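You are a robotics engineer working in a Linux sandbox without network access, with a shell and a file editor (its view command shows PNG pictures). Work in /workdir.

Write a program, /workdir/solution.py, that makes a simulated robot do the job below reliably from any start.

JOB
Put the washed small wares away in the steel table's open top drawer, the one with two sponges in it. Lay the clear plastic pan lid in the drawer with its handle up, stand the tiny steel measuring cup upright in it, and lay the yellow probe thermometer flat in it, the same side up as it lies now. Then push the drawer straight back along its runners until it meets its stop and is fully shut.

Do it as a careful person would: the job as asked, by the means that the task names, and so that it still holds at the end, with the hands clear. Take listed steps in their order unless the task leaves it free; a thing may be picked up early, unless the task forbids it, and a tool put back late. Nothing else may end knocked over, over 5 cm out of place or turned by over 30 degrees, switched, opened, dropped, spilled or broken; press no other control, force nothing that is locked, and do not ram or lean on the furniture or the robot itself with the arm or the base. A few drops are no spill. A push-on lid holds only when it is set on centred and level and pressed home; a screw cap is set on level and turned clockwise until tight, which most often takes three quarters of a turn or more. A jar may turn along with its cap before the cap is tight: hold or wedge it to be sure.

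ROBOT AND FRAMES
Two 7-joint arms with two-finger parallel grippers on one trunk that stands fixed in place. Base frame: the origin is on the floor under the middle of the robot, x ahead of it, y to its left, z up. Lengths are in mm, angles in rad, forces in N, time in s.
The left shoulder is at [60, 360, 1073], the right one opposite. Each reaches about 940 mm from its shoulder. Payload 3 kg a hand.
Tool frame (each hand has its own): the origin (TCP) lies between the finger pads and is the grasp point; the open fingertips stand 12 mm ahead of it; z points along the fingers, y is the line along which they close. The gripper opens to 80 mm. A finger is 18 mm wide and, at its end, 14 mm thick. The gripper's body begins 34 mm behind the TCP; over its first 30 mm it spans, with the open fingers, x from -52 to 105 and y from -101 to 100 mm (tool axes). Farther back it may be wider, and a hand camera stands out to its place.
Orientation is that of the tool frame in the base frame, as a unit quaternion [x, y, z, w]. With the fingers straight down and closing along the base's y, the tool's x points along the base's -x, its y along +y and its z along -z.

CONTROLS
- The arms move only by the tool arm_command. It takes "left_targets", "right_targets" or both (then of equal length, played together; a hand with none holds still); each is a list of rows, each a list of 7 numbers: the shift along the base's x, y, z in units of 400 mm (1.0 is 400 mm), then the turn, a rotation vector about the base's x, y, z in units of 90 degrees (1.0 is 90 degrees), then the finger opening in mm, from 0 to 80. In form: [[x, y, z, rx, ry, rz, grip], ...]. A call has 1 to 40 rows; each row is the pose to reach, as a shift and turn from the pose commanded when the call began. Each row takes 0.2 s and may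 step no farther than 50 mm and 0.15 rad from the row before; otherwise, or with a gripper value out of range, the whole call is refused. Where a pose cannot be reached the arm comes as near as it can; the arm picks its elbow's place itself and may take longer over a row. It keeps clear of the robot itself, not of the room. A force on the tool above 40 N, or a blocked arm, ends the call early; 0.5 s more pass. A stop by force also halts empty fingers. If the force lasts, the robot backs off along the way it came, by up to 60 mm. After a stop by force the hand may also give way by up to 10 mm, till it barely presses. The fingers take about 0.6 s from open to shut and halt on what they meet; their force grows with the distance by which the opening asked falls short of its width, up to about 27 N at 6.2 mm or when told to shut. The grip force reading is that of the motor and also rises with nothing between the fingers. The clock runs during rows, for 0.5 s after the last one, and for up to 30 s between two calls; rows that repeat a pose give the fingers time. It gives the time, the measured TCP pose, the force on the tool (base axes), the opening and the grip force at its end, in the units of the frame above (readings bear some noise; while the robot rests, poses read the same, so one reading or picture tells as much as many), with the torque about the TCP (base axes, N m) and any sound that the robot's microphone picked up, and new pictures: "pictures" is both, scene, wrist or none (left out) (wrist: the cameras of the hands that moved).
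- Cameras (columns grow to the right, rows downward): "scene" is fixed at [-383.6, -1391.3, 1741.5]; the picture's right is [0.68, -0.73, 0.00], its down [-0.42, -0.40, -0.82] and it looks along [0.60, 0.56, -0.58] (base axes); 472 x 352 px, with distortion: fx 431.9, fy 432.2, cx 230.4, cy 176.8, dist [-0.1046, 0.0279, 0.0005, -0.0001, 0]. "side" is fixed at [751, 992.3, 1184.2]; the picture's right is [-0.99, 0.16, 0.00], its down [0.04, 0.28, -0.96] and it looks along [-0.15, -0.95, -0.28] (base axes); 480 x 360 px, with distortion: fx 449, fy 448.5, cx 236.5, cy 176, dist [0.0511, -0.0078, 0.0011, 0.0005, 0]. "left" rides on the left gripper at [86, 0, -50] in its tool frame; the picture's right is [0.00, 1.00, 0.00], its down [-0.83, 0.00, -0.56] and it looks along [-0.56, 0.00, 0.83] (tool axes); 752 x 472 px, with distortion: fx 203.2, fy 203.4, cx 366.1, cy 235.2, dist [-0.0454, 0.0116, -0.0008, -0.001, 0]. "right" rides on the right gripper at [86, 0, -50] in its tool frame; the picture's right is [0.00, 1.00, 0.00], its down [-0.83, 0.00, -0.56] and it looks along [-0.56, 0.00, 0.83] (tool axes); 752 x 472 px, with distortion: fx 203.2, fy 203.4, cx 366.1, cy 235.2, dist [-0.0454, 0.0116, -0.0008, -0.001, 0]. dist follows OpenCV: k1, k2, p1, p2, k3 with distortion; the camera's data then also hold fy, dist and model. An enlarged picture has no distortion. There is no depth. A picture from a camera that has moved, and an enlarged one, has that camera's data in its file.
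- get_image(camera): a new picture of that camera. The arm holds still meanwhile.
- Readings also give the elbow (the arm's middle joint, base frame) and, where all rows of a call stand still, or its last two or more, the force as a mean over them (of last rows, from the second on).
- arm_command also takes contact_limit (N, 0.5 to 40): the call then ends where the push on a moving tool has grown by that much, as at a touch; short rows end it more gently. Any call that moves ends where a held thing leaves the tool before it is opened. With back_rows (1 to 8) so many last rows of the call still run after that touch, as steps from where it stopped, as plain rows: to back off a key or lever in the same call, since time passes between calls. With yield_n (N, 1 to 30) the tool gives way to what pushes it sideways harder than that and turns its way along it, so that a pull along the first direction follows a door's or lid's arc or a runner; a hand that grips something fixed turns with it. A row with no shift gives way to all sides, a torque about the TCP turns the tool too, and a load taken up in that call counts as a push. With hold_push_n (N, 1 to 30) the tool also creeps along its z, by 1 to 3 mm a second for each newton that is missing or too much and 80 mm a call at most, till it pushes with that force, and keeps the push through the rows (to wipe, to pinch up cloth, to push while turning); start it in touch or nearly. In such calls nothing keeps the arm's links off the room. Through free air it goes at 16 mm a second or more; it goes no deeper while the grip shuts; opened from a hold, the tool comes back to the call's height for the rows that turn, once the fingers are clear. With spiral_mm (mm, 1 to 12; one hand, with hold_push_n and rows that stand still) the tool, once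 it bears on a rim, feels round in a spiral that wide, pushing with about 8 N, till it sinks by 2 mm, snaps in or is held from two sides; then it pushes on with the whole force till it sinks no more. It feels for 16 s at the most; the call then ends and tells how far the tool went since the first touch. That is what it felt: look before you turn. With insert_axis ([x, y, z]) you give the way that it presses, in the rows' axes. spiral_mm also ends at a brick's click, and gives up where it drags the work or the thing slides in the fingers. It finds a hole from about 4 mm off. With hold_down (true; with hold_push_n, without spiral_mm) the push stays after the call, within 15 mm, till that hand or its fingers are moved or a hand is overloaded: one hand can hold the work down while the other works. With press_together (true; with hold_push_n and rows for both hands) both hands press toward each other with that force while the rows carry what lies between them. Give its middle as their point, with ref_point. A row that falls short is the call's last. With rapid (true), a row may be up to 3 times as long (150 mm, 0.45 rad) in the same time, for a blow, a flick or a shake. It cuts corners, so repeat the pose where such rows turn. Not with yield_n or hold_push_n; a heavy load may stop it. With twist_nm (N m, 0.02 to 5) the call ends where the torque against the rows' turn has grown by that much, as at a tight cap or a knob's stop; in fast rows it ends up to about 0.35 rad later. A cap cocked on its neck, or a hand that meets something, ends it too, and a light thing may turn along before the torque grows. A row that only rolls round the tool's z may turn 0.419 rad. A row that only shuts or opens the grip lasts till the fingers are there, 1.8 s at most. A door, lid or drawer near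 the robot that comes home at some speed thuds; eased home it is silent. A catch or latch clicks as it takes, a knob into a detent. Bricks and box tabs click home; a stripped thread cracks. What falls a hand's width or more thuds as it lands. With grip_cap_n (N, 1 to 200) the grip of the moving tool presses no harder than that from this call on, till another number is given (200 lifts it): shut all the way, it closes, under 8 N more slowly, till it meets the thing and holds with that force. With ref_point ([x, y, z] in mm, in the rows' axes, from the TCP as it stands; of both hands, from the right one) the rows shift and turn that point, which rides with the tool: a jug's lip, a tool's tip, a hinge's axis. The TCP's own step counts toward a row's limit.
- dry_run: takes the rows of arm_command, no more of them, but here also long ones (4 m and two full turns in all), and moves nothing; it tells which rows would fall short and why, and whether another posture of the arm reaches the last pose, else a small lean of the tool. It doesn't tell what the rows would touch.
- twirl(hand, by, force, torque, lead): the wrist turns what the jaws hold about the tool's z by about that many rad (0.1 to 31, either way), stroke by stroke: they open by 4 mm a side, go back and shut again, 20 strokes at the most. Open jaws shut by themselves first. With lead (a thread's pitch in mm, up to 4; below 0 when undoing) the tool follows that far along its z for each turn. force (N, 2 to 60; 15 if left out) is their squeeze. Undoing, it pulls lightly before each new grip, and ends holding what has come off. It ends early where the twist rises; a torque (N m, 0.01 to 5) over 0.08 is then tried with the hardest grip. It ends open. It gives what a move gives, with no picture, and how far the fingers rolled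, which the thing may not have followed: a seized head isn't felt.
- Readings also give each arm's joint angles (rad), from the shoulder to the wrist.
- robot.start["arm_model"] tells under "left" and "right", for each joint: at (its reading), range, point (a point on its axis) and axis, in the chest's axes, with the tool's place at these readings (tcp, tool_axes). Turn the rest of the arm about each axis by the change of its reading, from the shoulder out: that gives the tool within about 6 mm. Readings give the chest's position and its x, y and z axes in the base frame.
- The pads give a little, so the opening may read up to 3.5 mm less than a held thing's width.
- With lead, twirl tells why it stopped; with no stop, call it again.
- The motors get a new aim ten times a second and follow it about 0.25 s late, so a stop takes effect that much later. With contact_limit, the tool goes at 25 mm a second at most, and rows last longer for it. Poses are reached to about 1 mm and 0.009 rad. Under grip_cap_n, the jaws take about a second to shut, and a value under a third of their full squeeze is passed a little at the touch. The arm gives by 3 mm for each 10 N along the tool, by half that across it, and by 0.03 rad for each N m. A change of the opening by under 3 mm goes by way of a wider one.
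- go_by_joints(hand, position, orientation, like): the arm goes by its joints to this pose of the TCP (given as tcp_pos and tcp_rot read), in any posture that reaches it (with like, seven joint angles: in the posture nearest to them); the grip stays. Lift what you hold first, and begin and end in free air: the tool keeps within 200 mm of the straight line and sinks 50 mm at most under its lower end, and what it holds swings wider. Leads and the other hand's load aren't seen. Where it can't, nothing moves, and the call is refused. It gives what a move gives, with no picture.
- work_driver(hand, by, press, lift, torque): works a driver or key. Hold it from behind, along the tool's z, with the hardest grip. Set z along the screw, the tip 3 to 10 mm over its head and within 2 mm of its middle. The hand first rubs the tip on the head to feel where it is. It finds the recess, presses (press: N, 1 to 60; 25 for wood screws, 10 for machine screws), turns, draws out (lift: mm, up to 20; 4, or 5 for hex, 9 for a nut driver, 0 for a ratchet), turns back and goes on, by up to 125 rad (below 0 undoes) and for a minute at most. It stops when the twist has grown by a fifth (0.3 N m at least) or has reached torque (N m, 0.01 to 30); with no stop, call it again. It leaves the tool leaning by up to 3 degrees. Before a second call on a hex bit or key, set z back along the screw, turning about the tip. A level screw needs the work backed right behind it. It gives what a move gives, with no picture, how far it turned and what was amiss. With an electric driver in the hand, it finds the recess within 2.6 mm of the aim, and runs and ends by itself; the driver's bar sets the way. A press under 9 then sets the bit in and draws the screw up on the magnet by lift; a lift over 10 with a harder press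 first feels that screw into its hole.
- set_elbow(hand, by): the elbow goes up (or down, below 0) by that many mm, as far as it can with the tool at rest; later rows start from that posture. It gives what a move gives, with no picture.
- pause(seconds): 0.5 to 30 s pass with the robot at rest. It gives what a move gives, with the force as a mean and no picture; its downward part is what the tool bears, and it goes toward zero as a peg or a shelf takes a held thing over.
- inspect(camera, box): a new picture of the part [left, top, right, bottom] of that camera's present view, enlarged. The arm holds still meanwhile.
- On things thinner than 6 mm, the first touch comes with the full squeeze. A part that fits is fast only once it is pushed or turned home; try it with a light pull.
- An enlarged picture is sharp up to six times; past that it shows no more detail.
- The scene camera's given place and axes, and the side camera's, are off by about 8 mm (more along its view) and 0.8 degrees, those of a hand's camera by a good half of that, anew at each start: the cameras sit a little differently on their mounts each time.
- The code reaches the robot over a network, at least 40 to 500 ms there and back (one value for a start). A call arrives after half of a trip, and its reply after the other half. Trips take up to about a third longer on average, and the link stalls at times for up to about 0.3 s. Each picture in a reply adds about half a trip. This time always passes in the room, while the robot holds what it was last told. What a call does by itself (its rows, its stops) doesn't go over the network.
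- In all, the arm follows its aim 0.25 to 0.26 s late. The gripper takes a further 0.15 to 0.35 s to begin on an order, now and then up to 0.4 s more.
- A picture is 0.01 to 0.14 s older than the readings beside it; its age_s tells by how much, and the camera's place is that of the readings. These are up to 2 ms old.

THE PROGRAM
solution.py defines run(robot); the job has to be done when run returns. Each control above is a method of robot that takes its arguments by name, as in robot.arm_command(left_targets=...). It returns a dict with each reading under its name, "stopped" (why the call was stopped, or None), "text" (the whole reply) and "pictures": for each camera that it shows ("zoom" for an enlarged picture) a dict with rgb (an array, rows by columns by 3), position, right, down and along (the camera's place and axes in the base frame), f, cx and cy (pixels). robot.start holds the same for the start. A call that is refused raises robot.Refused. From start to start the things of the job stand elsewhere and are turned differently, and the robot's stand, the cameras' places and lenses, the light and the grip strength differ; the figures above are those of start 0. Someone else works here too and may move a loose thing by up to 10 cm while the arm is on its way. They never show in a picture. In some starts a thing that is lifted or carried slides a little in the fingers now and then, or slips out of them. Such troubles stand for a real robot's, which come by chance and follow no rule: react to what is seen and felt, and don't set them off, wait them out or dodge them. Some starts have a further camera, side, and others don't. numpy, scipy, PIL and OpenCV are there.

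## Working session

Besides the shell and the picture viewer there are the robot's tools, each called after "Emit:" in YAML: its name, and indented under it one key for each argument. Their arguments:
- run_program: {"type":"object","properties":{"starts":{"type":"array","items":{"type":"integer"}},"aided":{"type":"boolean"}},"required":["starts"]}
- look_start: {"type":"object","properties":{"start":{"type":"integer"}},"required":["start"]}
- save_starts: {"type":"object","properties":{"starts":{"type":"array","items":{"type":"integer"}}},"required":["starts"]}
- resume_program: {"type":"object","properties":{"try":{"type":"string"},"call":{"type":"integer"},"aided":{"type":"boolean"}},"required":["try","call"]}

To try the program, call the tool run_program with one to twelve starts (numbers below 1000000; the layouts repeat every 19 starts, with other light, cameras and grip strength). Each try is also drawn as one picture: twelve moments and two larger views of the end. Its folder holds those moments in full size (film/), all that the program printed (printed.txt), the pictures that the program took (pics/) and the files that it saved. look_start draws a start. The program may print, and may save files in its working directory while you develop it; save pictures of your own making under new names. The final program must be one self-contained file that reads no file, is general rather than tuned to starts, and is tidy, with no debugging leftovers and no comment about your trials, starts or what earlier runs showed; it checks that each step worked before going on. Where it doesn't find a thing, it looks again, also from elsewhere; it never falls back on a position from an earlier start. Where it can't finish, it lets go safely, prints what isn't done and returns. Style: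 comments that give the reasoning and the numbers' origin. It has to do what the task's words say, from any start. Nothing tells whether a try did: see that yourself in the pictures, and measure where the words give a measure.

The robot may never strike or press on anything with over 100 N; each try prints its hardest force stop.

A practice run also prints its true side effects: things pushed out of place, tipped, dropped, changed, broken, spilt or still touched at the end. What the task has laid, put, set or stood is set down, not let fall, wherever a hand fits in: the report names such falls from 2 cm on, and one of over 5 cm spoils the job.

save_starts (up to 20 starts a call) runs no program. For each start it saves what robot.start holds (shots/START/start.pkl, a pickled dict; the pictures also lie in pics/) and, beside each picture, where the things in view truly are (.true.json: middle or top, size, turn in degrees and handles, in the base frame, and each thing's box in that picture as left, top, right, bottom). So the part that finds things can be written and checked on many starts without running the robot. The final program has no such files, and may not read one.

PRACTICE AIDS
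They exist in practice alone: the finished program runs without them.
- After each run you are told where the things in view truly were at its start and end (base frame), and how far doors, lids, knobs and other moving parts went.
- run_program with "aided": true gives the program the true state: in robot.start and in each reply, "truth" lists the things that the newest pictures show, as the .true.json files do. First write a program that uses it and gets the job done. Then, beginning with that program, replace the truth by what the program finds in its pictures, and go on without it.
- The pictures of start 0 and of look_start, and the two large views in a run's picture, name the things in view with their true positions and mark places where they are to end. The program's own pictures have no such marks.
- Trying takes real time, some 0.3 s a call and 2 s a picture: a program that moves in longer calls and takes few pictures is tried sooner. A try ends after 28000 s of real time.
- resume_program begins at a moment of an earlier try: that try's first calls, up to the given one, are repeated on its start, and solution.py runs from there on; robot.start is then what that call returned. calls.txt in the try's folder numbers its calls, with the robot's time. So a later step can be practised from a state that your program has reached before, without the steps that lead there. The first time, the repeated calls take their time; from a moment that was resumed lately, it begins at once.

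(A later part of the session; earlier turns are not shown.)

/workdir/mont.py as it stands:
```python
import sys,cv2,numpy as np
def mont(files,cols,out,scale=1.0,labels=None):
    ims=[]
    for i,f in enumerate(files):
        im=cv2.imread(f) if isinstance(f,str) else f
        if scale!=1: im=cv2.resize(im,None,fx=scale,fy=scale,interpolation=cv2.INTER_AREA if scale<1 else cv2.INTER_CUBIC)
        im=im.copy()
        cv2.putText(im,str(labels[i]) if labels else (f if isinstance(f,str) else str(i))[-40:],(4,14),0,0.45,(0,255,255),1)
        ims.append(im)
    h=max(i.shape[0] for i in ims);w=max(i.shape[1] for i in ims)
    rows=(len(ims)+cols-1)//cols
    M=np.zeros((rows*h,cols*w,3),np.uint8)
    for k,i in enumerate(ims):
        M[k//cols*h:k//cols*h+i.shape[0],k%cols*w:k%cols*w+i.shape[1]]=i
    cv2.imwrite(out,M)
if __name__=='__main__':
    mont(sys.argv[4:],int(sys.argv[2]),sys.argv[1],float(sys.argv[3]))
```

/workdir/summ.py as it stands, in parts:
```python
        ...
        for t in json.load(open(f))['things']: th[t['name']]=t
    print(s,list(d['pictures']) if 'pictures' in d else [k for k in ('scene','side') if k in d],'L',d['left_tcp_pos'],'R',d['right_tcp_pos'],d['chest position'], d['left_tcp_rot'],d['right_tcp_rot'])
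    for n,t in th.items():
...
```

View /workdir/v/a.png

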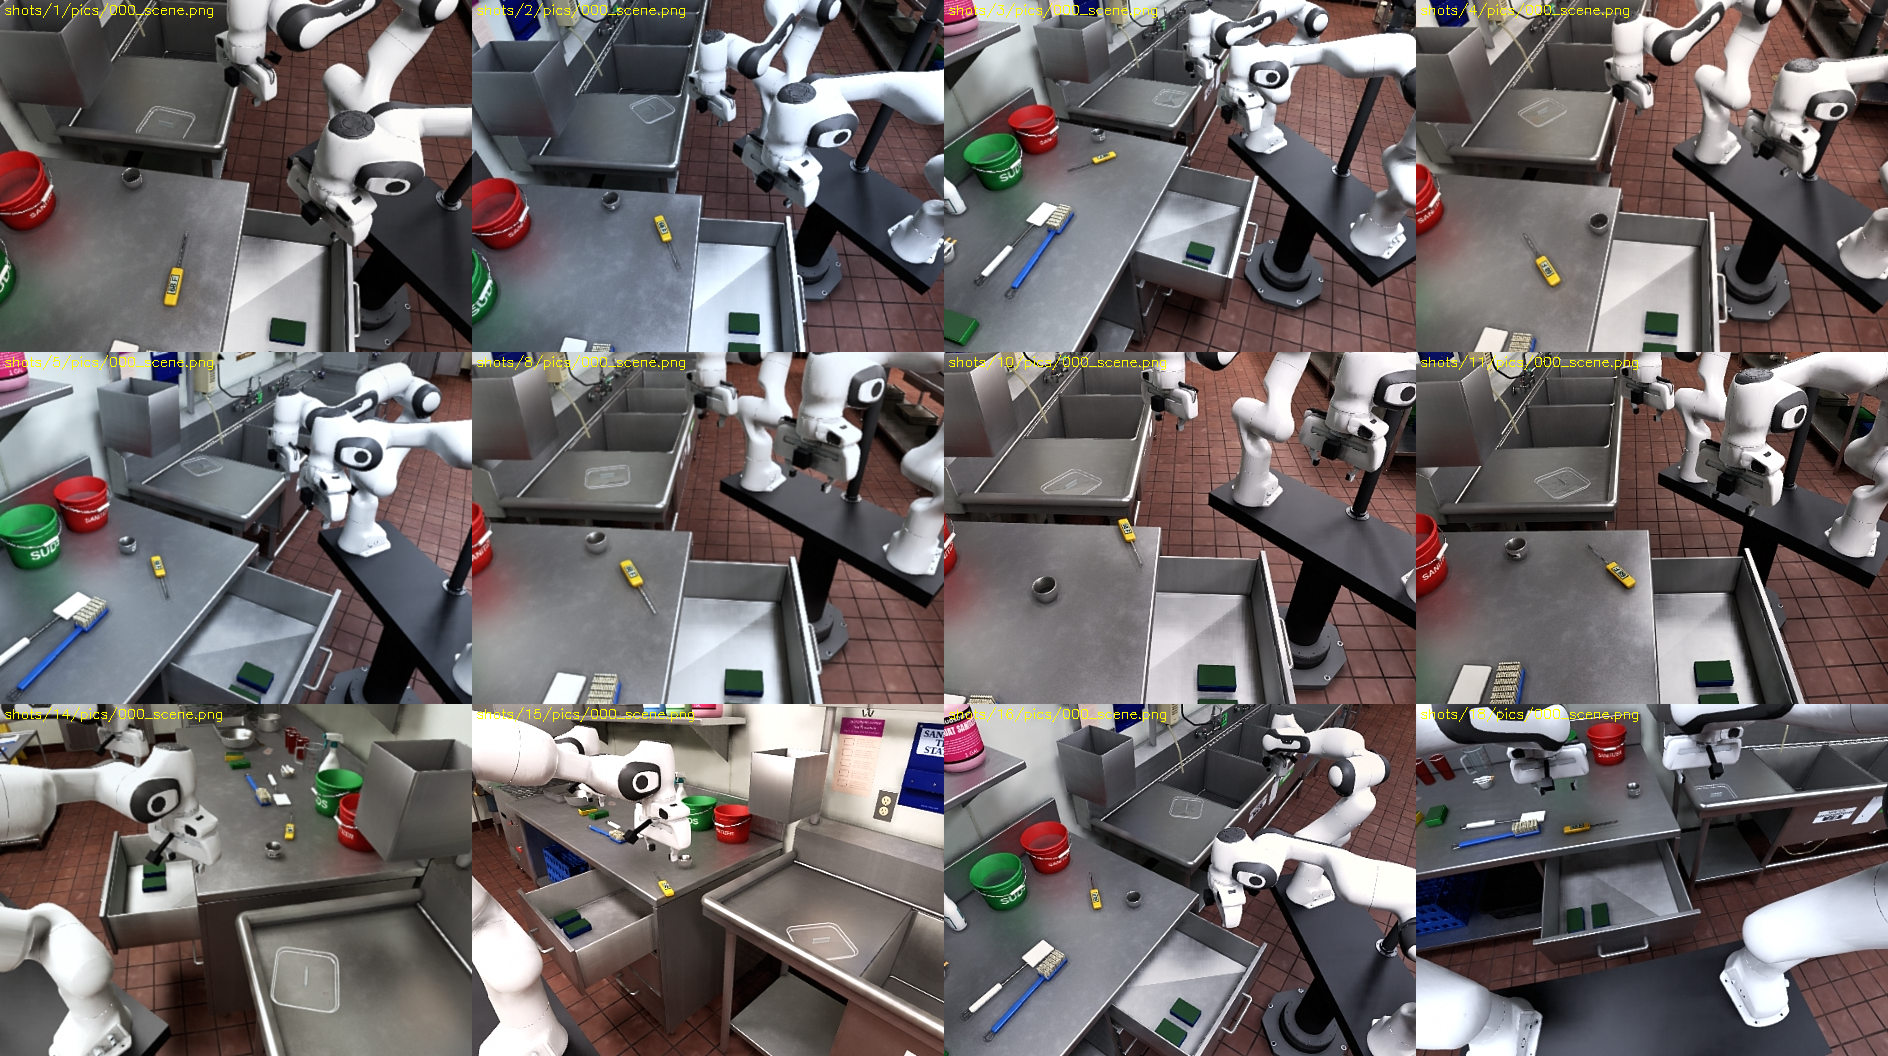

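View /workdir/v/b.png

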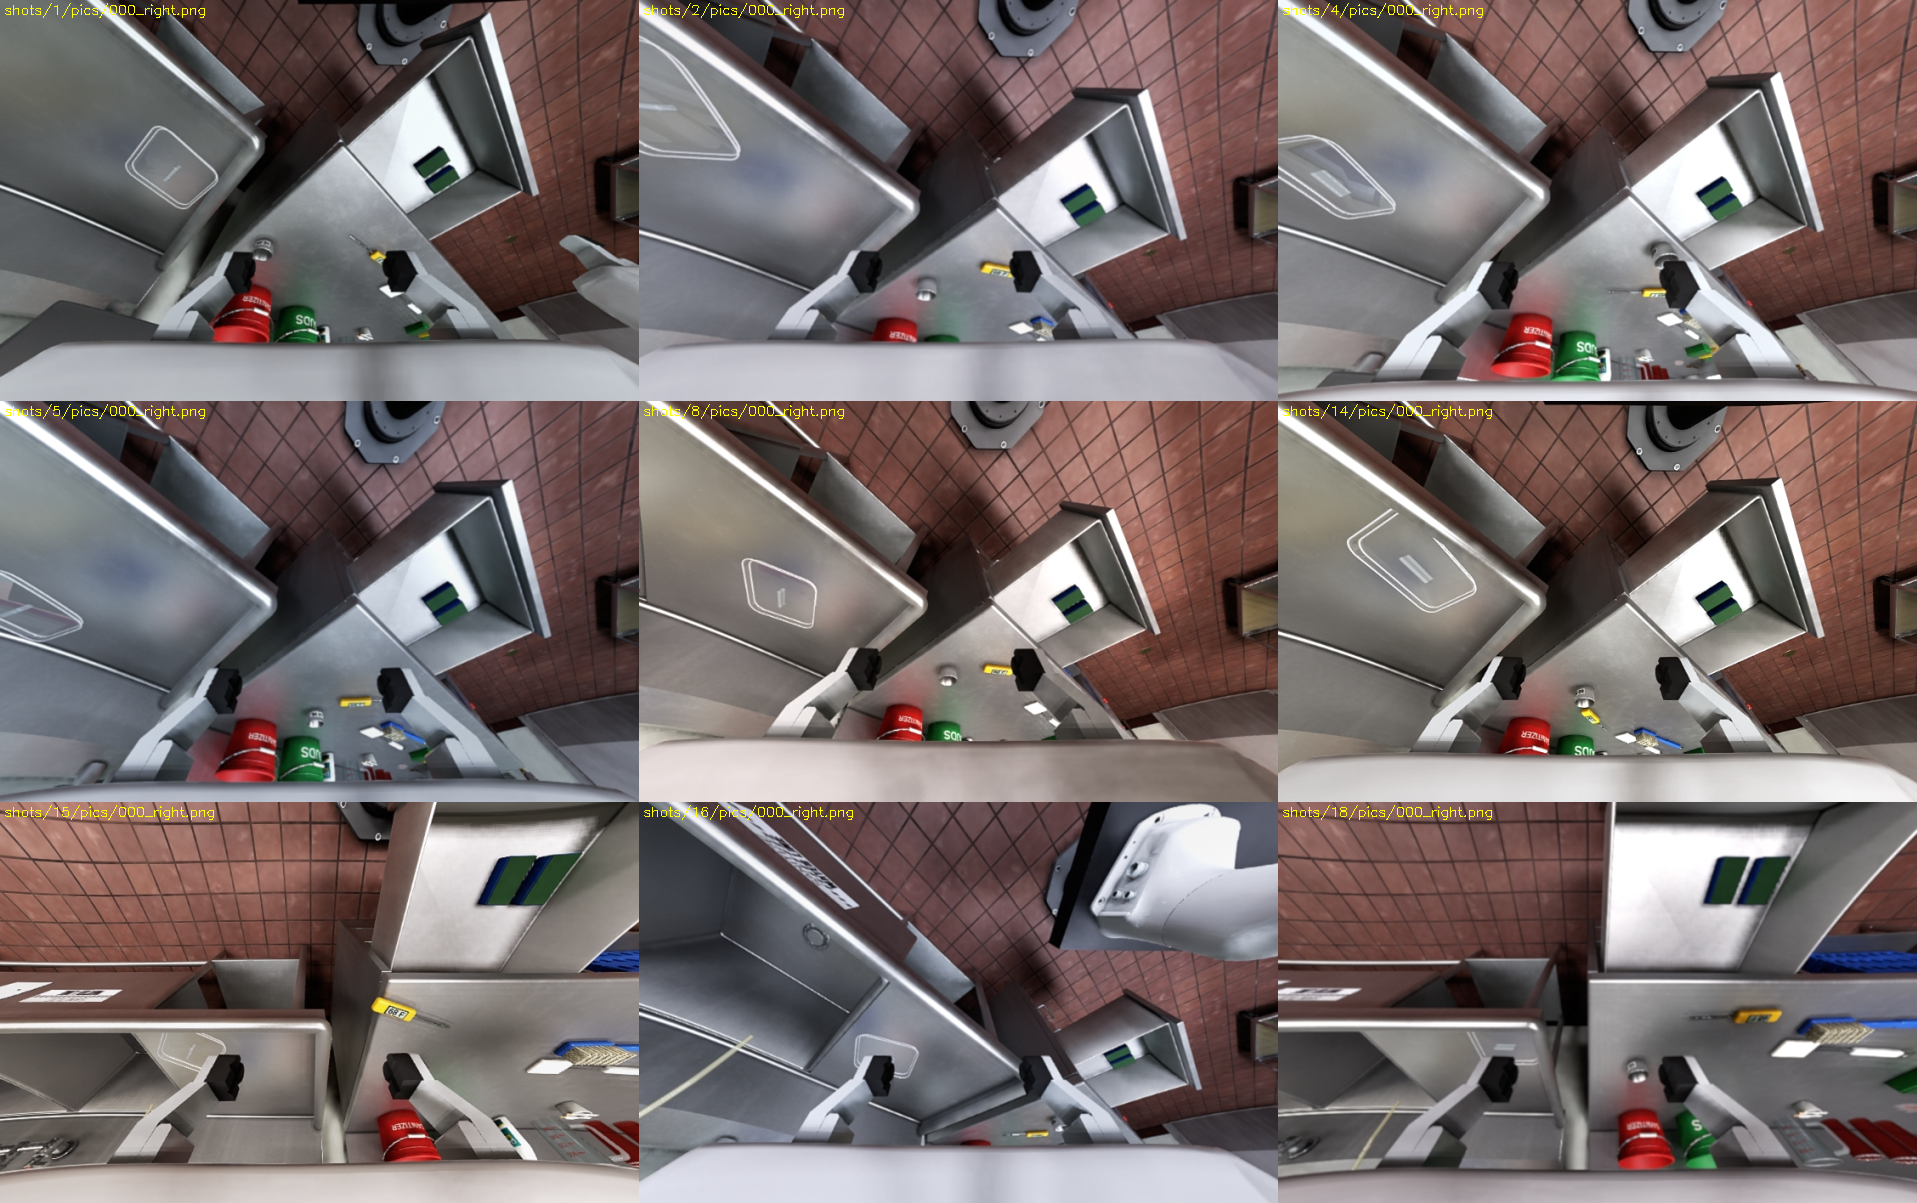

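View /workdir/v/c.png

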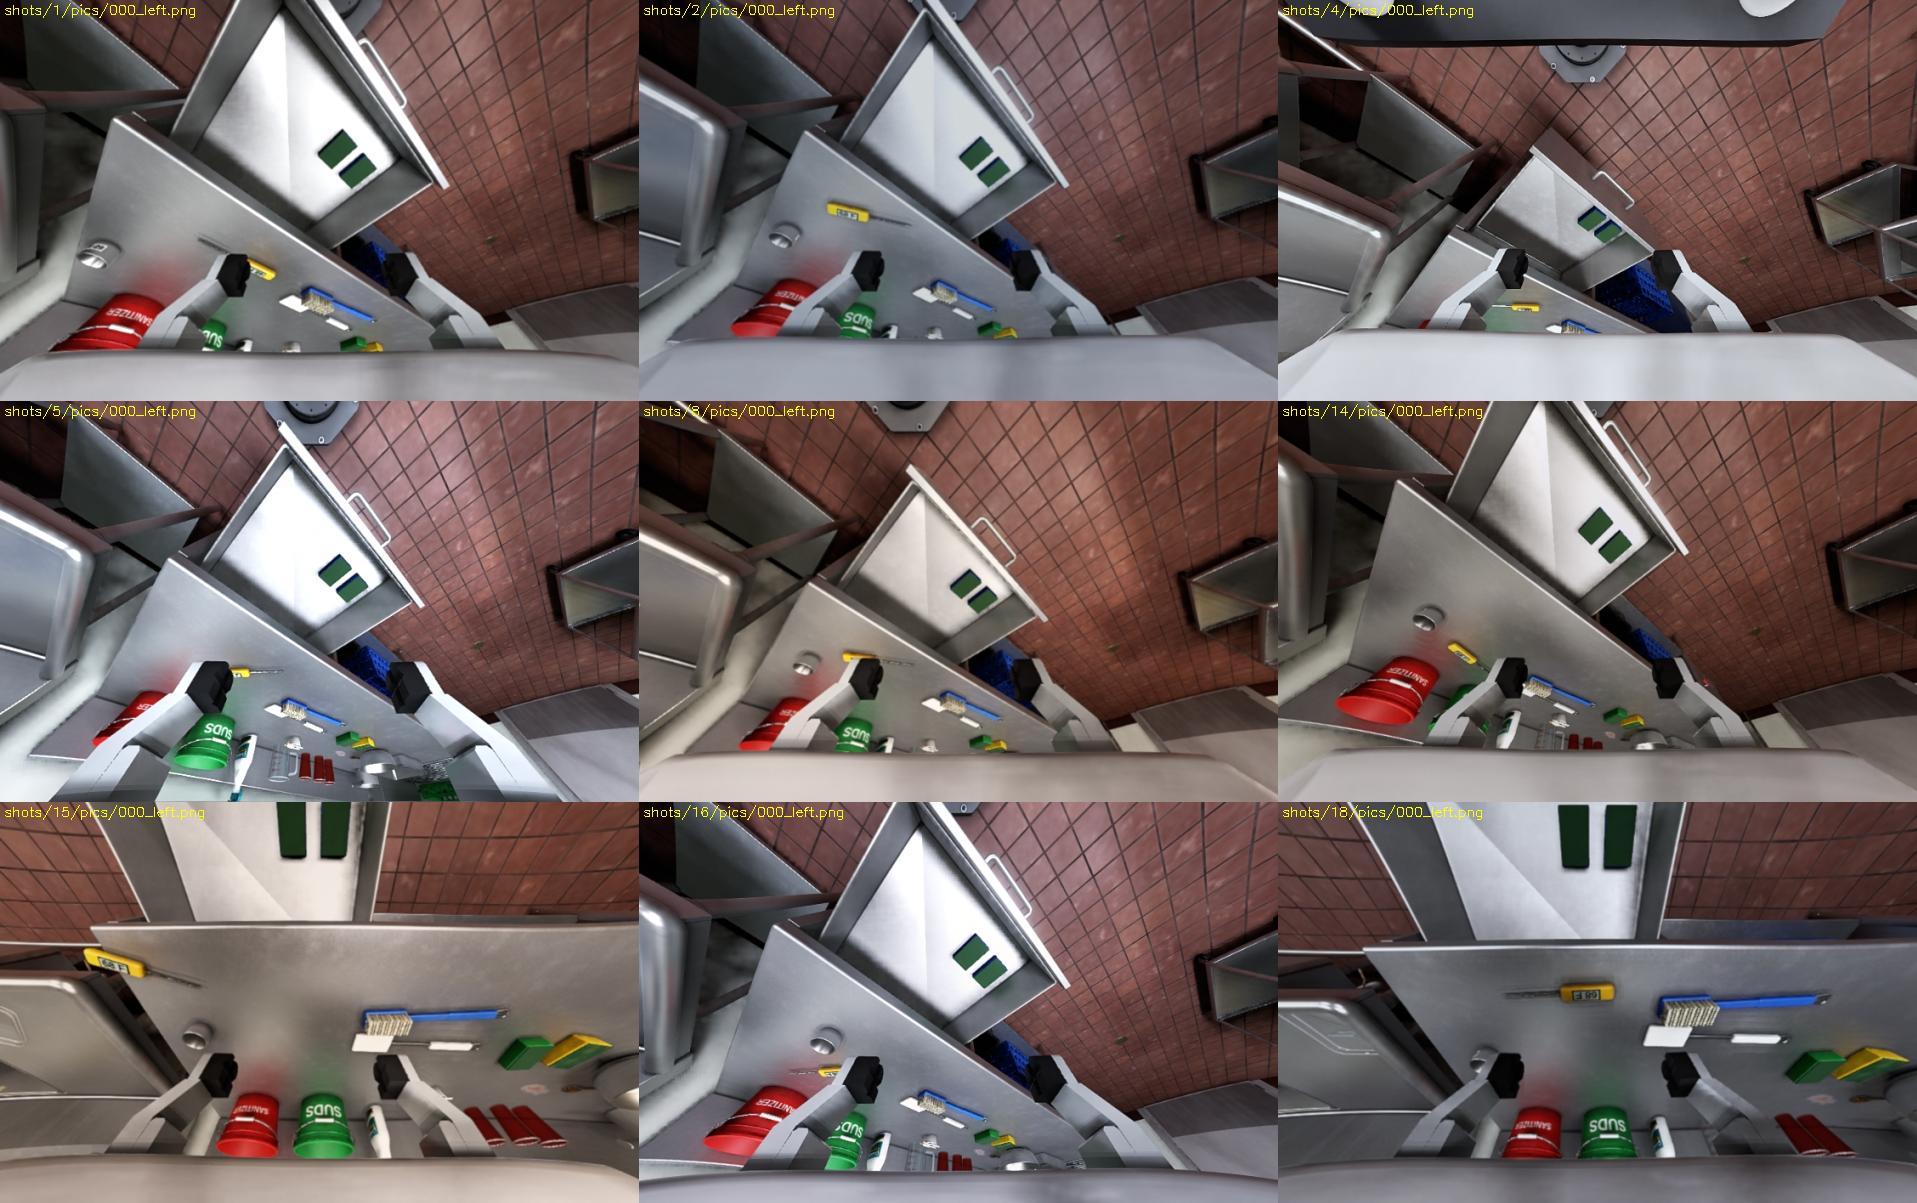

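Emit:
save_starts:
  starts: [19,20,21,22,23,24,25,26,27,28,29,30,31,32,33,34,35,36,37,1000]

```text
shots/19: start.pkl, pics/000_scene.true.json, pics/000_right.true.json, pics/000_left.true.json, pics/000_side.true.json
shots/20: start.pkl, pics/000_scene.true.json, pics/000_right.true.json, pics/000_left.true.json, pics/000_side.true.json
shots/21: start.pkl, pics/000_scene.true.json, pics/000_right.true.json, pics/000_left.true.json, pics/000_side.true.json
shots/22: start.pkl, pics/000_scene.true.json, pics/000_right.true.json, pics/000_left.true.json, pics/000_side.true.json
shots/23: start.pkl, pics/000_scene.true.json, pics/000_right.true.json, pics/000_left.true.json, pics/000_side.true.json
shots/24: start.pkl, pics/000_scene.true.json, pics/000_right.true.json, pics/000_left.true.json, pics/000_side.true.json
shots/25: start.pkl, pics/000_scene.true.json, pics/000_right.true.json, pics/000_left.true.json, pics/000_side.true.json
shots/26: start.pkl, pics/000_scene.true.json, pics/000_right.true.json, pics/000_left.true.json, pics/000_side.true.json
shots/27: start.pkl, pics/000_scene.true.json, pics/000_right.true.json, pics/000_left.true.json, pics/000_side.true.json
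shots/28: start.pkl, pics/000_scene.true.json, pics/000_right.true.json, pics/000_left.true.json, pics/000_side.true.json
shots/29: start.pkl, pics/000_scene.true.json, pics/000_right.true.json, pics/000_left.true.json, pics/000_side.true.json
shots/30: start.pkl, pics/000_scene.true.json, pics/000_right.true.json, pics/000_left.true.json, pics/000_side.true.json
shots/31: start.pkl, pics/000_scene.true.json, pics/000_right.true.json, pics/000_left.true.json, pics/000_side.true.json
shots/32: start.pkl, pics/000_scene.true.json, pics/000_right.true.json, pics/000_left.true.json, pics/000_side.true.json
shots/33: start.pkl, pics/000_scene.true.json, pics/000_right.true.json, pics/000_left.true.json, pics/000_side.true.json
shots/34: start.pkl, pics/000_scene.true.json, pics/000_right.true.json, pics/000_left.true.json, pics/000_side.true.json
shots/35: start.pkl, pics/000_scene.true.json, pics/000_right.true.json, pics/000_left.true.json, pics/000_side.true.json
shots/36: start.pkl, pics/000_scene.true.json, pics/000_right.true.json, pics/000_left.true.json, pics/000_side.true.json
shots/37: start.pkl, pics/000_scene.true.json, pics/000_right.true.json, pics/000_left.true.json, pics/000_side.true.json
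shots/1000: start.pkl, pics/000_scene.true.json, pics/000_right.true.json, pics/000_left.true.json, pics/000_side.true.json
```

```bash
cd /workdir; cat > lib.py <<'E'
import json,pickle,glob,numpy as np,cv2
def load(s):
    d=pickle.load(open(f'shots/{s}/start.pkl','rb'))
    th={}
    for f in glob.glob(f'shots/{s}/pics/*.true.json'):
        for t in json.load(open(f))['things']: th[t['name']]=t
    return d,th
def starts(): return sorted(int(x.split('/')[1]) for x in glob.glob('shots/*'))
def frame(th):
    t=th['landing table top drawer tray']; a=np.radians(t['yaw']+90)
    u=np.array([np.cos(a),np.sin(a),0]);v=np.array([-u[1],u[0],0]);o=np.array(t['top'])*[1,1,0]
    return o,np.array([u,v,[0,0,1]]),t['yaw']+90
E
cat > summ2.py <<'E'
from lib import *
for s in sorted(starts(),key=lambda s:(s%19,s)):
    d,th=load(s); o,R,a=frame(th)
    f=lambda p:np.round(R@(np.array(p)-o))[:2].astype(int).tolist()
    g=lambda n:(f(th[n]['centre']),int((th[n]['yaw']-a+180)%360-180)) if n in th else None
    print(s,len(d['pictures']),a,'base',f([0,0,0]),'Rsh',f([60,-360,0]),'lid',g('clear pan lid'),'cup',g('tiny measuring cup'),'th',g('probe thermometer'),'h',f(th['landing table top drawer']['handles'][0]),th['landing table top drawer']['now'],'R',f(d['right_tcp_pos']),'f',d['pictures']['right']['f'],d['pictures']['right']['rgb'].shape)
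E
python3 summ2.py
```

```text
0 4 -45.0 base [-549, -308] Rsh [-252, -520] lid ([443, -747], -168) cup ([411, -252], -163) th ([405, -103], 178) h [-332, 0] 330.0 R [57, -426] f 203.2 (472, 752, 3)
19 4 -45.0 base [-549, -308] Rsh [-252, -520] lid ([443, -747], -168) cup ([411, -252], -163) th ([405, -103], 178) h [-332, 0] 330.0 R [106, -413] f 203.2 (472, 752, 3)
1 4 -45.0 base [-549, -308] Rsh [-252, -520] lid ([375, -532], -9) cup ([389, -229], -44) th ([180, 24], -88) h [-332, 0] 330.0 R [62, -348] f 203.2 (472, 752, 3)
20 4 -45.0 base [-549, -308] Rsh [-252, -520] lid ([375, -532], -9) cup ([389, -229], -44) th ([180, 24], -88) h [-332, 0] 330.0 R [20, -416] f 203.2 (472, 752, 3)
2 4 -45.0 base [-550, -508] Rsh [-253, -720] lid ([315, -832], 132) cup ([341, -218], 164) th ([124, -81], 117) h [-334, 0] 330.0 R [16, -453] f 203.2 (472, 752, 3)
21 4 -45.0 base [-550, -508] Rsh [-253, -720] lid ([315, -832], 132) cup ([341, -218], 164) th ([124, -81], 117) h [-334, 0] 330.0 R [93, -509] f 203.2 (472, 752, 3)
3 4 -45.0 base [-550, -407] Rsh [-253, -619] lid ([285, -759], 88) cup ([436, -208], -83) th ([373, -37], 52) h [-333, 1] 330.0 R [39, -428] f 203.2 (472, 752, 3)
22 4 -45.0 base [-550, -407] Rsh [-253, -619] lid ([285, -759], 88) cup ([436, -208], -83) th ([373, -37], 52) h [-333, 1] 330.0 R [13, -489] f 203.2 (472, 752, 3)
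4 4 -45.0 base [-600, -457] Rsh [-303, -670] lid ([470, -754], 54) cup ([73, -110], 51) th ([226, 18], -46) h [-334, 0] 330.0 R [16, -425] f 203.2 (472, 752, 3)
23 4 -45.0 base [-600, -457] Rsh [-303, -670] lid ([470, -754], 54) cup ([73, -110], 51) th ([226, 18], -46) h [-334, 0] 330.0 R [30, -423] f 203.2 (472, 752, 3)
5 4 -45.0 base [-549, -457] Rsh [-252, -670] lid ([596, -805], 155) cup ([415, -21], -53) th ([224, 46], 137) h [-332, 0] 330.0 R [24, -435] f 203.2 (472, 752, 3)
24 4 -45.0 base [-549, -457] Rsh [-252, -670] lid ([596, -805], 155) cup ([415, -21], -53) th ([224, 46], 137) h [-332, 0] 330.0 R [89, -915] f 203.2 (472, 752, 3)
6 4 -45.0 base [-600, -457] Rsh [-303, -670] lid ([462, -746], -98) cup ([384, -105], 132) th ([166, -120], 91) h [-334, 0] 330.0 R [35, -475] f 203.2 (472, 752, 3)
25 4 -45.0 base [-600, -457] Rsh [-303, -670] lid ([462, -746], -98) cup ([385, -106], 132) th ([166, -120], 90) h [-334, 0] 330.0 R [15, -457] f 203.2 (472, 752, 3)
7 4 -45.0 base [-600, -407] Rsh [-303, -619] lid ([415, -736], -92) cup ([235, -197], 45) th ([202, -36], 10) h [-332, 0] 330.0 R [20, -446] f 203.2 (472, 752, 3)
26 4 -45.0 base [-600, -407] Rsh [-303, -619] lid ([415, -736], -92) cup ([235, -197], 45) th ([202, -36], 10) h [-332, 0] 330.0 R [-23, -460] f 203.2 (472, 752, 3)
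8 4 -45.0 base [-500, -657] Rsh [-203, -869] lid ([426, -689], 16) cup ([301, -181], 61) th ([144, -28], 124) h [-333, 1] 330.0 R [-10, -485] f 203.2 (472, 752, 3)
27 4 -45.0 base [-499, -658] Rsh [-202, -870] lid ([426, -689], 16) cup ([302, -182], 61) th ([145, -29], 124) h [-332, 0] 330.0 R [145, -489] f 203.2 (472, 752, 3)
9 4 -45.0 base [-550, -407] Rsh [-253, -619] lid ([412, -714], 21) cup ([204, -250], -46) th ([160, -21], -58) h [-333, 1] 330.0 R [71, -423] f 203.2 (472, 752, 3)
28 4 -45.0 base [-550, -407] Rsh [-253, -619] lid ([412, -714], 21) cup ([204, -250], -46) th ([160, -21], -58) h [-333, 1] 330.0 R [25, -382] f 203.2 (472, 752, 3)
10 4 -45.0 base [-600, -457] Rsh [-303, -670] lid ([383, -555], 56) cup ([301, 1], 52) th ([112, -205], 113) h [-334, 0] 330.0 R [14, -434] f 203.2 (472, 752, 3)
29 4 -45.0 base [-600, -457] Rsh [-303, -670] lid ([383, -555], 57) cup ([301, 1], 52) th ([112, -205], 113) h [-334, 0] 330.0 R [12, -418] f 203.2 (472, 752, 3)
11 4 -45.0 base [-500, -657] Rsh [-203, -869] lid ([359, -630], -51) cup ([416, -177], 160) th ([151, -124], -52) h [-333, 1] 330.0 R [37, -521] f 203.2 (472, 752, 3)
30 4 -45.0 base [-500, -657] Rsh [-203, -869] lid ([359, -630], -51) cup ([416, -177], 160) th ([151, -124], -52) h [-333, 1] 330.0 R [67, -421] f 203.2 (472, 752, 3)
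12 4 -45.0 base [-600, -457] Rsh [-303, -670] lid ([355, -735], 73) cup ([276, -254], 79) th ([148, -88], 124) h [-334, 0] 330.0 R [52, -454] f 203.2 (472, 752, 3)
31 4 -45.0 base [-600, -457] Rsh [-303, -670] lid ([355, -735], 73) cup ([276, -254], 79) th ([149, -87], 124) h [-334, 0] 330.0 R [19, -507] f 203.2 (472, 752, 3)
1000 4 -45.0 base [-600, -457] Rsh [-303, -670] lid ([355, -735], 73) cup ([276, -254], 79) th ([148, -88], 124) h [-334, 0] 330.0 R [66, -471] f 203.2 (472, 752, 3)
13 4 -45.0 base [-550, -407] Rsh [-253, -619] lid ([424, -721], -117) cup ([187, -159], 147) th ([367, -56], 64) h [-333, 1] 330.0 R [115, -411] f 203.2 (472, 752, 3)
32 4 -45.0 base [-550, -407] Rsh [-253, -619] lid ([424, -721], -117) cup ([187, -159], 147) th ([367, -56], 64) h [-333, 1] 330.0 R [28, -374] f 203.2 (472, 752, 3)
14 4 -45.0 base [-550, -407] Rsh [-253, -619] lid ([283, -629], 69) cup ([322, -127], 4) th ([445, 54], 70) h [-333, 1] 330.0 R [10, -420] f 203.2 (472, 752, 3)
33 4 -45.0 base [-550, -407] Rsh [-253, -619] lid ([283, -629], 69) cup ([322, -127], 4) th ([445, 54], 70) h [-333, 1] 330.0 R [81, -453] f 203.2 (472, 752, 3)
15 4 0.0 base [-550, -108] Rsh [-490, -468] lid ([280, -808], 144) cup ([284, -164], 86) th ([118, -216], 70) h [-333, 0] 330.0 R [-45, -448] f 203.2 (472, 752, 3)
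34 4 0.0 base [-550, -108] Rsh [-490, -468] lid ([280, -808], 144) cup ([284, -164], 86) th ([118, -216], 70) h [-333, 0] 330.0 R [-226, -795] f 203.2 (472, 752, 3)
16 4 -45.0 base [-600, -457] Rsh [-303, -670] lid ([428, -820], 114) cup ([220, -100], 44) th ([399, -59], -39) h [-334, 0] 330.0 R [31, -924] f 203.2 (472, 752, 3)
35 4 -45.0 base [-600, -457] Rsh [-303, -670] lid ([428, -820], 114) cup ([220, -100], 45) th ([399, -59], -39) h [-334, 0] 330.0 R [-13, -402] f 203.2 (472, 752, 3)
17 4 -45.0 base [-600, -457] Rsh [-303, -670] lid ([346, -763], 120) cup ([421, -101], -55) th ([197, -52], 69) h [-334, 0] 330.0 R [18, -497] f 203.2 (472, 752, 3)
36 4 -45.0 base [-600, -457] Rsh [-303, -670] lid ([346, -763], 120) cup ([421, -101], -55) th ([197, -52], 69) h [-334, 0] 330.0 R [-60, -457] f 203.2 (472, 752, 3)
18 4 0.0 base [-550, -7] Rsh [-490, -367] lid ([263, -537], -91) cup ([305, -154], -23) th ([120, 45], -87) h [-333, 0] 330.0 R [-50, -289] f 203.2 (472, 752, 3)
37 4 0.0 base [-550, -7] Rsh [-490, -367] lid ([263, -537], -91) cup ([305, -154], -23) th ([120, 45], -87) h [-333, 0] 330.0 R [-72, -236] f 203.2 (472, 752, 3)
```

```bash
cd /workdir; cat >> lib.py <<'E'
def project(p,P):
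    P=np.asarray(P,float)-p['position']
    z=P@p['along']; zz=np.where(z>1e-6,z,1e-6)
    x=P@p['right']/zz;y=P@p['down']/zz
    d=p.get('dist')
    bad=(z<=1)
    if d is not None:
        r2=x*x+y*y;k=1+r2*(d[0]+r2*(d[1]+r2*d[4]))
        bad=bad|(r2>6.5 if p['f']<300 else r2>1.0)
        x,y=x*k+2*d[2]*x*y+d[3]*(r2+2*x*x),y*k+d[2]*(r2+2*y*y)+2*d[3]*x*y
    uv=np.stack([p['cx']+p['f']*x,p['cy']+p.get('fy',p['f'])*y],-1)
    uv[bad]=-1e4
    return uv
def ortho(p,o,R,z,ur,vr,res):
    us=np.arange(ur[1],ur[0],-res);vs=np.arange(vr[1],vr[0],-res)
    U,V=np.meshgrid(us,vs,indexing='ij')
    P=o+U[...,None]*R[0]+V[...,None]*R[1]+np.array([0,0,z])
    uv=project(p,P).astype(np.float32)
    return cv2.remap(p['rgb'][...,::-1].copy(),uv[...,0],uv[...,1],cv2.INTER_CUBIC)
def grid(im,ur,vr,res,step=100):
    im=im.copy()
    for u in range(int(np.ceil(ur[0]/step))*step,int(ur[1]),step):
        r=int((ur[1]-u)/res);cv2.line(im,(0,r),(8,r),(0,255,255),1);cv2.putText(im,str(u),(10,r+4),0,0.35,(0,255,255),1)
        for v in range(int(np.ceil(vr[0]/step))*step,int(vr[1]),step):
            c=int((vr[1]-v)/res);cv2.circle(im,(c,r),1,(0,255,255),-1)
    for v in range(int(np.ceil(vr[0]/step))*step,int(vr[1]),step):
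        c=int((vr[1]-v)/res);cv2.putText(im,str(v),(c-12,im.shape[0]-5),0,0.35,(0,255,255),1)
    return im
E
cat > t1.py <<'E'
from lib import *
from mont import mont
ur=(-450,900);vr=(-1200,600);res=2
ims=[]
for s,c in [(1,'left'),(1,'right'),(18,'scene'),(16,'scene')]:
    d,th=load(s);o,R,a=frame(th)
    ims.append(grid(ortho(d['pictures'][c],o,R,880,ur,vr,res),ur,vr,res))
mont(ims,2,'v/a.png')
E
python3 t1.py
```

```text
(no output)
```

View /workdir/v/a.png

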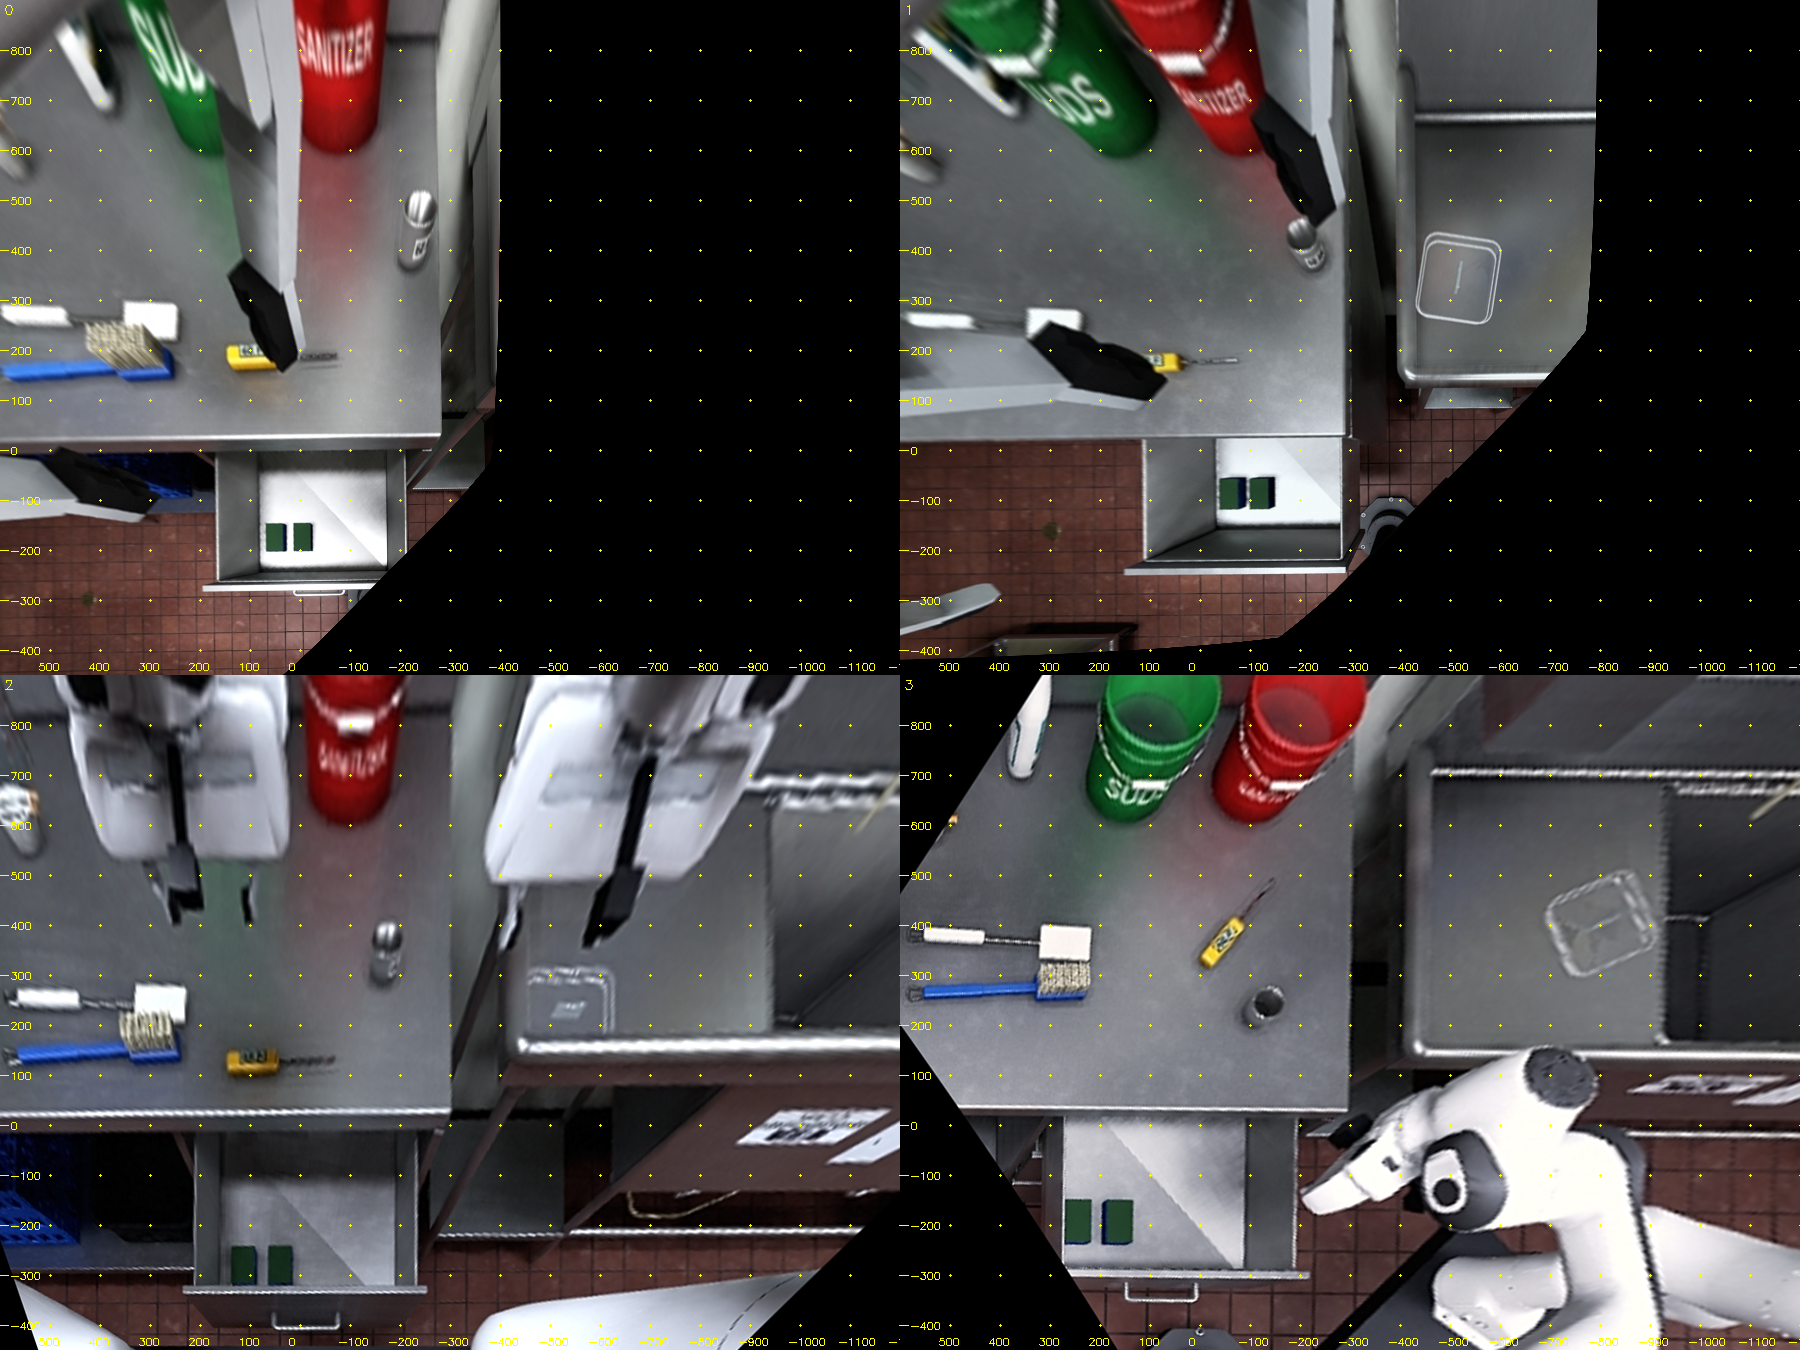

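```bash
cd /workdir; mkdir -p dev; cat > dev/base.py <<'E'
import numpy as np, cv2, pickle
from scipy.spatial.transform import Rotation as Rot
def tool(yaw,tilt=0.0):
    x=np.array([np.cos(yaw),np.sin(yaw),0]);z=np.array([0,0,-1.0]);y=np.cross(z,x)
    return np.stack([x*np.cos(tilt)-z*np.sin(tilt),y,z*np.cos(tilt)+x*np.sin(tilt)],1)
class H:
    def __init__(s,robot,name):
        s.r=robot;s.n=name;s.sync(robot.start);s.g=80
    def sync(s,d):
        s.p=np.array(d[s.n+'_tcp_pos'],float);s.R=Rot.from_quat(d[s.n+'_tcp_rot']).as_matrix();s.d=d
    def go(s,p,R=None,g=None,step=45,rs=0.14,**k):
        R=s.R if R is None else R;g=s.g if g is None else g;p=np.array(p,float)
        rv=Rot.from_matrix(R@s.R.T).as_rotvec();dp=p-s.p
        n=int(max(1,np.ceil(np.linalg.norm(dp)/step),np.ceil(np.linalg.norm(rv)/rs)))
        rows=[list(dp*i/n/400)+list(rv*i/n/(np.pi/2))+[g] for i in range(1,n+1)]
        d=s.r.arm_command(**{s.n+'_targets':rows},**k);s.g=g
        q=np.array(d[s.n+'_tcp_pos']);Q=Rot.from_quat(d[s.n+'_tcp_rot']).as_matrix()
        print(s.n,'t',d['time_s'],'to',np.round(p),'err',np.round(q-p,1),np.round(Rot.from_matrix(Q@R.T).as_rotvec(),3),d['stopped'],d[s.n+'_joint angles'],d[s.n+'_elbow'],d[s.n+'_force'],d[s.n+'_width'])
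        s.d=d
        if d['stopped'] or np.linalg.norm(q-p)>4: print(d['text'].split('left_tcp_pos')[0][:400],'...',d['text'].split('chest axes')[-1][60:600]); s.sync(d)
        else: s.p,s.R=p,R
        return d
def truth(d): return {t['name']:t for t in d['truth']['things']} if isinstance(d['truth'],dict) else {t['name']:t for t in d['truth']}
E
cat > dev/e1.py <<'E'
def run(robot):
    print(robot.start['truth'])
    L=H(robot,'left');R=H(robot,'right')
    L.go([350,330,1200])
    R.go([500,-600,1150],tool(np.pi))
    print(R.d['text'])
    for y in (np.pi*0.5,-0.6,):
        print(robot.dry_run(right_targets=[[0,0,0,0,0,(y-np.pi)/(np.pi/2),80]])['text'])
    R.go([500,-600,1150],tool(np.pi*0.5))
    R.go([500,-600,1150],tool(0.3))
    R.go([500,-600,1150],tool(-0.5))
    R.go([520,-900,1100],tool(-0.9,0.5),pictures='wrist')
    R.go([520,-1000,980],tool(-0.9,0.5),pictures='wrist')
    robot.inspect(camera='right',box=[250,120,500,320])
    R.go([520,-900,1100],tool(-0.9,0.5))
    R.go([650,-500,1100],tool(-0.2,0.5),pictures='wrist')
    R.go([850,-300,1050],tool(0,0.7),pictures='wrist')
    R.go([950,-373,980],tool(0,1.0),pictures='both')
    robot.inspect(camera='right',box=[250,120,500,320])
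    for x in (970,980,985,990,995,1000,1010):
        R.go([x,-373,960],tool(0,1.05))
    print(R.d['text'])
    R.go([900,-373,1000],tool(0,0.9))
    R.go([650,-300,1100],tool(0,0.5))
    R.go([600,-100,1050],tool(0,0.3),pictures='wrist')
E
cat dev/base.py dev/e1.py > solution.py
```

```text
(no output)
```

Emit:
run_program:
  starts: [5]
  aided: true

```text
start 5: the program ran to its end; ended at 29 s after 25 calls; force stops 0; side effects: none; picture: runs/003_start5/film.png
truly, at the start (base frame, mm): clear pan lid middle [564.0, -1056.0, 852.0], turned 110.0 degrees; landing table top drawer tray top [712.0, -65.0, 625.0], turned -135.0 degrees; tiny measuring cup middle [991.0, -373.0, 900.0], turned -98.0 degrees; probe thermometer middle [903.0, -191.0, 889.0], turned 92.0 degrees; landing table top drawer middle [641.0, 6.0, 685.0], slid to 330.0 (shut 0.0, open 440.0)
truly, at the end (base frame, mm): clear pan lid middle [564.0, -1056.0, 852.0], turned 110.0 degrees; landing table top drawer tray top [712.0, -65.0, 625.0], turned -135.0 degrees; tiny measuring cup middle [991.0, -373.0, 900.0], turned -98.0 degrees; probe thermometer middle [903.0, -191.0, 889.0], turned 92.0 degrees; landing table top drawer middle [641.0, 6.0, 685.0], slid to 330.0 (shut 0.0, open 440.0)
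truly, parts that move: landing table top drawer slides from 0 (shut) to 440 (open) mm: 330 at the start, 330 to 330 on the way, 330 at the end
59 -0.313] None [-2.621, -1.726, 0.857, 1.981, 1.506, 2.238, 2.072] [367.2, -255.1, 1080.8] [-0.4, 0.7, 0.3] 79.9
time_s: 22.7
 ... 
right t 23.6 to [ 990. -373.  960.] err [-476.  -246.6  175.2] [ 0.149  0.954 -0.307] None [-2.616, -1.726, 0.86, 1.983, 1.513, 2.231, 2.073] [368.4, -251.7, 1078.2] [0.7, 0.1, 0.4] 79.9
time_s: 23.6
 ... 
right t 24.5 to [ 995. -373.  960.] err [-478.8 -244.6  174. ] [ 0.142  0.946 -0.299] None [-2.608, -1.73, 0.864, 1.99, 1.524, 2.225, 2.073] [370.2, -249.8, 1074.7] [0.7, 0.9, 0.4] 79.9
time_s: 24.5
 ... 
right t 25.4 to [1000. -373.  960.] err [-481.8 -243.6  172.9] [ 0.138  0.947 -0.292] None [-2.604, -1.73, 0.867, 1.988, 1.525, 2.224, 2.07] [367.8, -249.1, 1076.5] [-1.0, 0.2, -0.6] 79.9
time_s: 25.4
 ... 
right t 26.3 to [1010. -373.  960.] err [-489.5 -242.2  172. ] [ 0.133  0.937 -0.284] None [-2.597, -1.731, 0.871, 1.995, 1.536, 2.217, 2.07] [368.6, -246.2, 1076.5] [0.5, 0.2, -0.2] 79.9
time_s: 26.3
 ... 
time_s: 26.3
left_tcp_pos: [352.2, 330.4, 1200.6]
left_tcp_rot: [0.0, 1.0, 0.0, 0.0]
left_force: [-0.3, 0.7, -0.7]
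left_wrist_torque: [0.02, 0.0, 0.01]
left_width: 80.2
left_gripper_force: 0.0
left_joint angles: [0.394, -0.867, -0.192, 2.464, -0.147, 1.536, 0.274]
left_elbow: [-107.2, 448.7, 1340.1]
right_tcp_pos: [520.5, -615.2, 1132.0]
right_tcp_rot: [0.987, -0.15, 0.052, 0.013]
right_force: [0.5, 0.2, -0.2]
right_wrist_torque: [-0.03, 0.04, -0.01]
right_width: 79.9
right_gripper_force: 0.1
right_joint angles: [-2.597, -1.731, 0.871, 1.995, 1.536, 2.217, 2.07]
right_elbow: [368.6, -246.2, 1076.5]
right hand out of reach, approached as far as the arm can: row 1 (row 1: joint 2, 7 at its end (1 is at the shoulder); short by 41.0 mm and 0.07 rad)
right joints allow a turn about the tool's z of: [0.0, -5.76]
chest position: [0.1, 0.3, 1073.0]
chest axes: [[1.0, 0.0, 0.0], [0.0, 1.0, -0.0001], [0.0, 0.0001, 1.0]]
right t 27.2 to [ 900. -373. 1000.] err [-377.  -240.   130.7] [ 0.116  0.779 -0.278] None [-2.59, -1.73, 0.876, 1.998, 1.546, 2.215, 2.07] [367.3, -244.7, 1076.0] [0.3, 0.4, -0.3] 79.9
time_s: 27.2
 ... 
right t 28.1 to [ 650. -300. 1100.] err [-124.2 -304.    29.2] [ 0.051  0.374 -0.272] None [-2.552, -1.721, 0.888, 2.016, 1.538, 2.194, 2.068] [363.8, -233.1, 1074.8] [0.3, 1.0, 0.3] 79.9
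time_s: 28.1
 ... 
right t 29.0 to [ 600. -100. 1050.] err [ -73.7 -492.6   77.1] [ 0.02   0.166 -0.267] None [-2.519, -1.731, 0.888, 2.042, 1.539, 2.19, 2.073] [357.8, -227.9, 1071.5] [0.4, 0.2, 0.5] 79.9
time_s: 29.0
 ...
```

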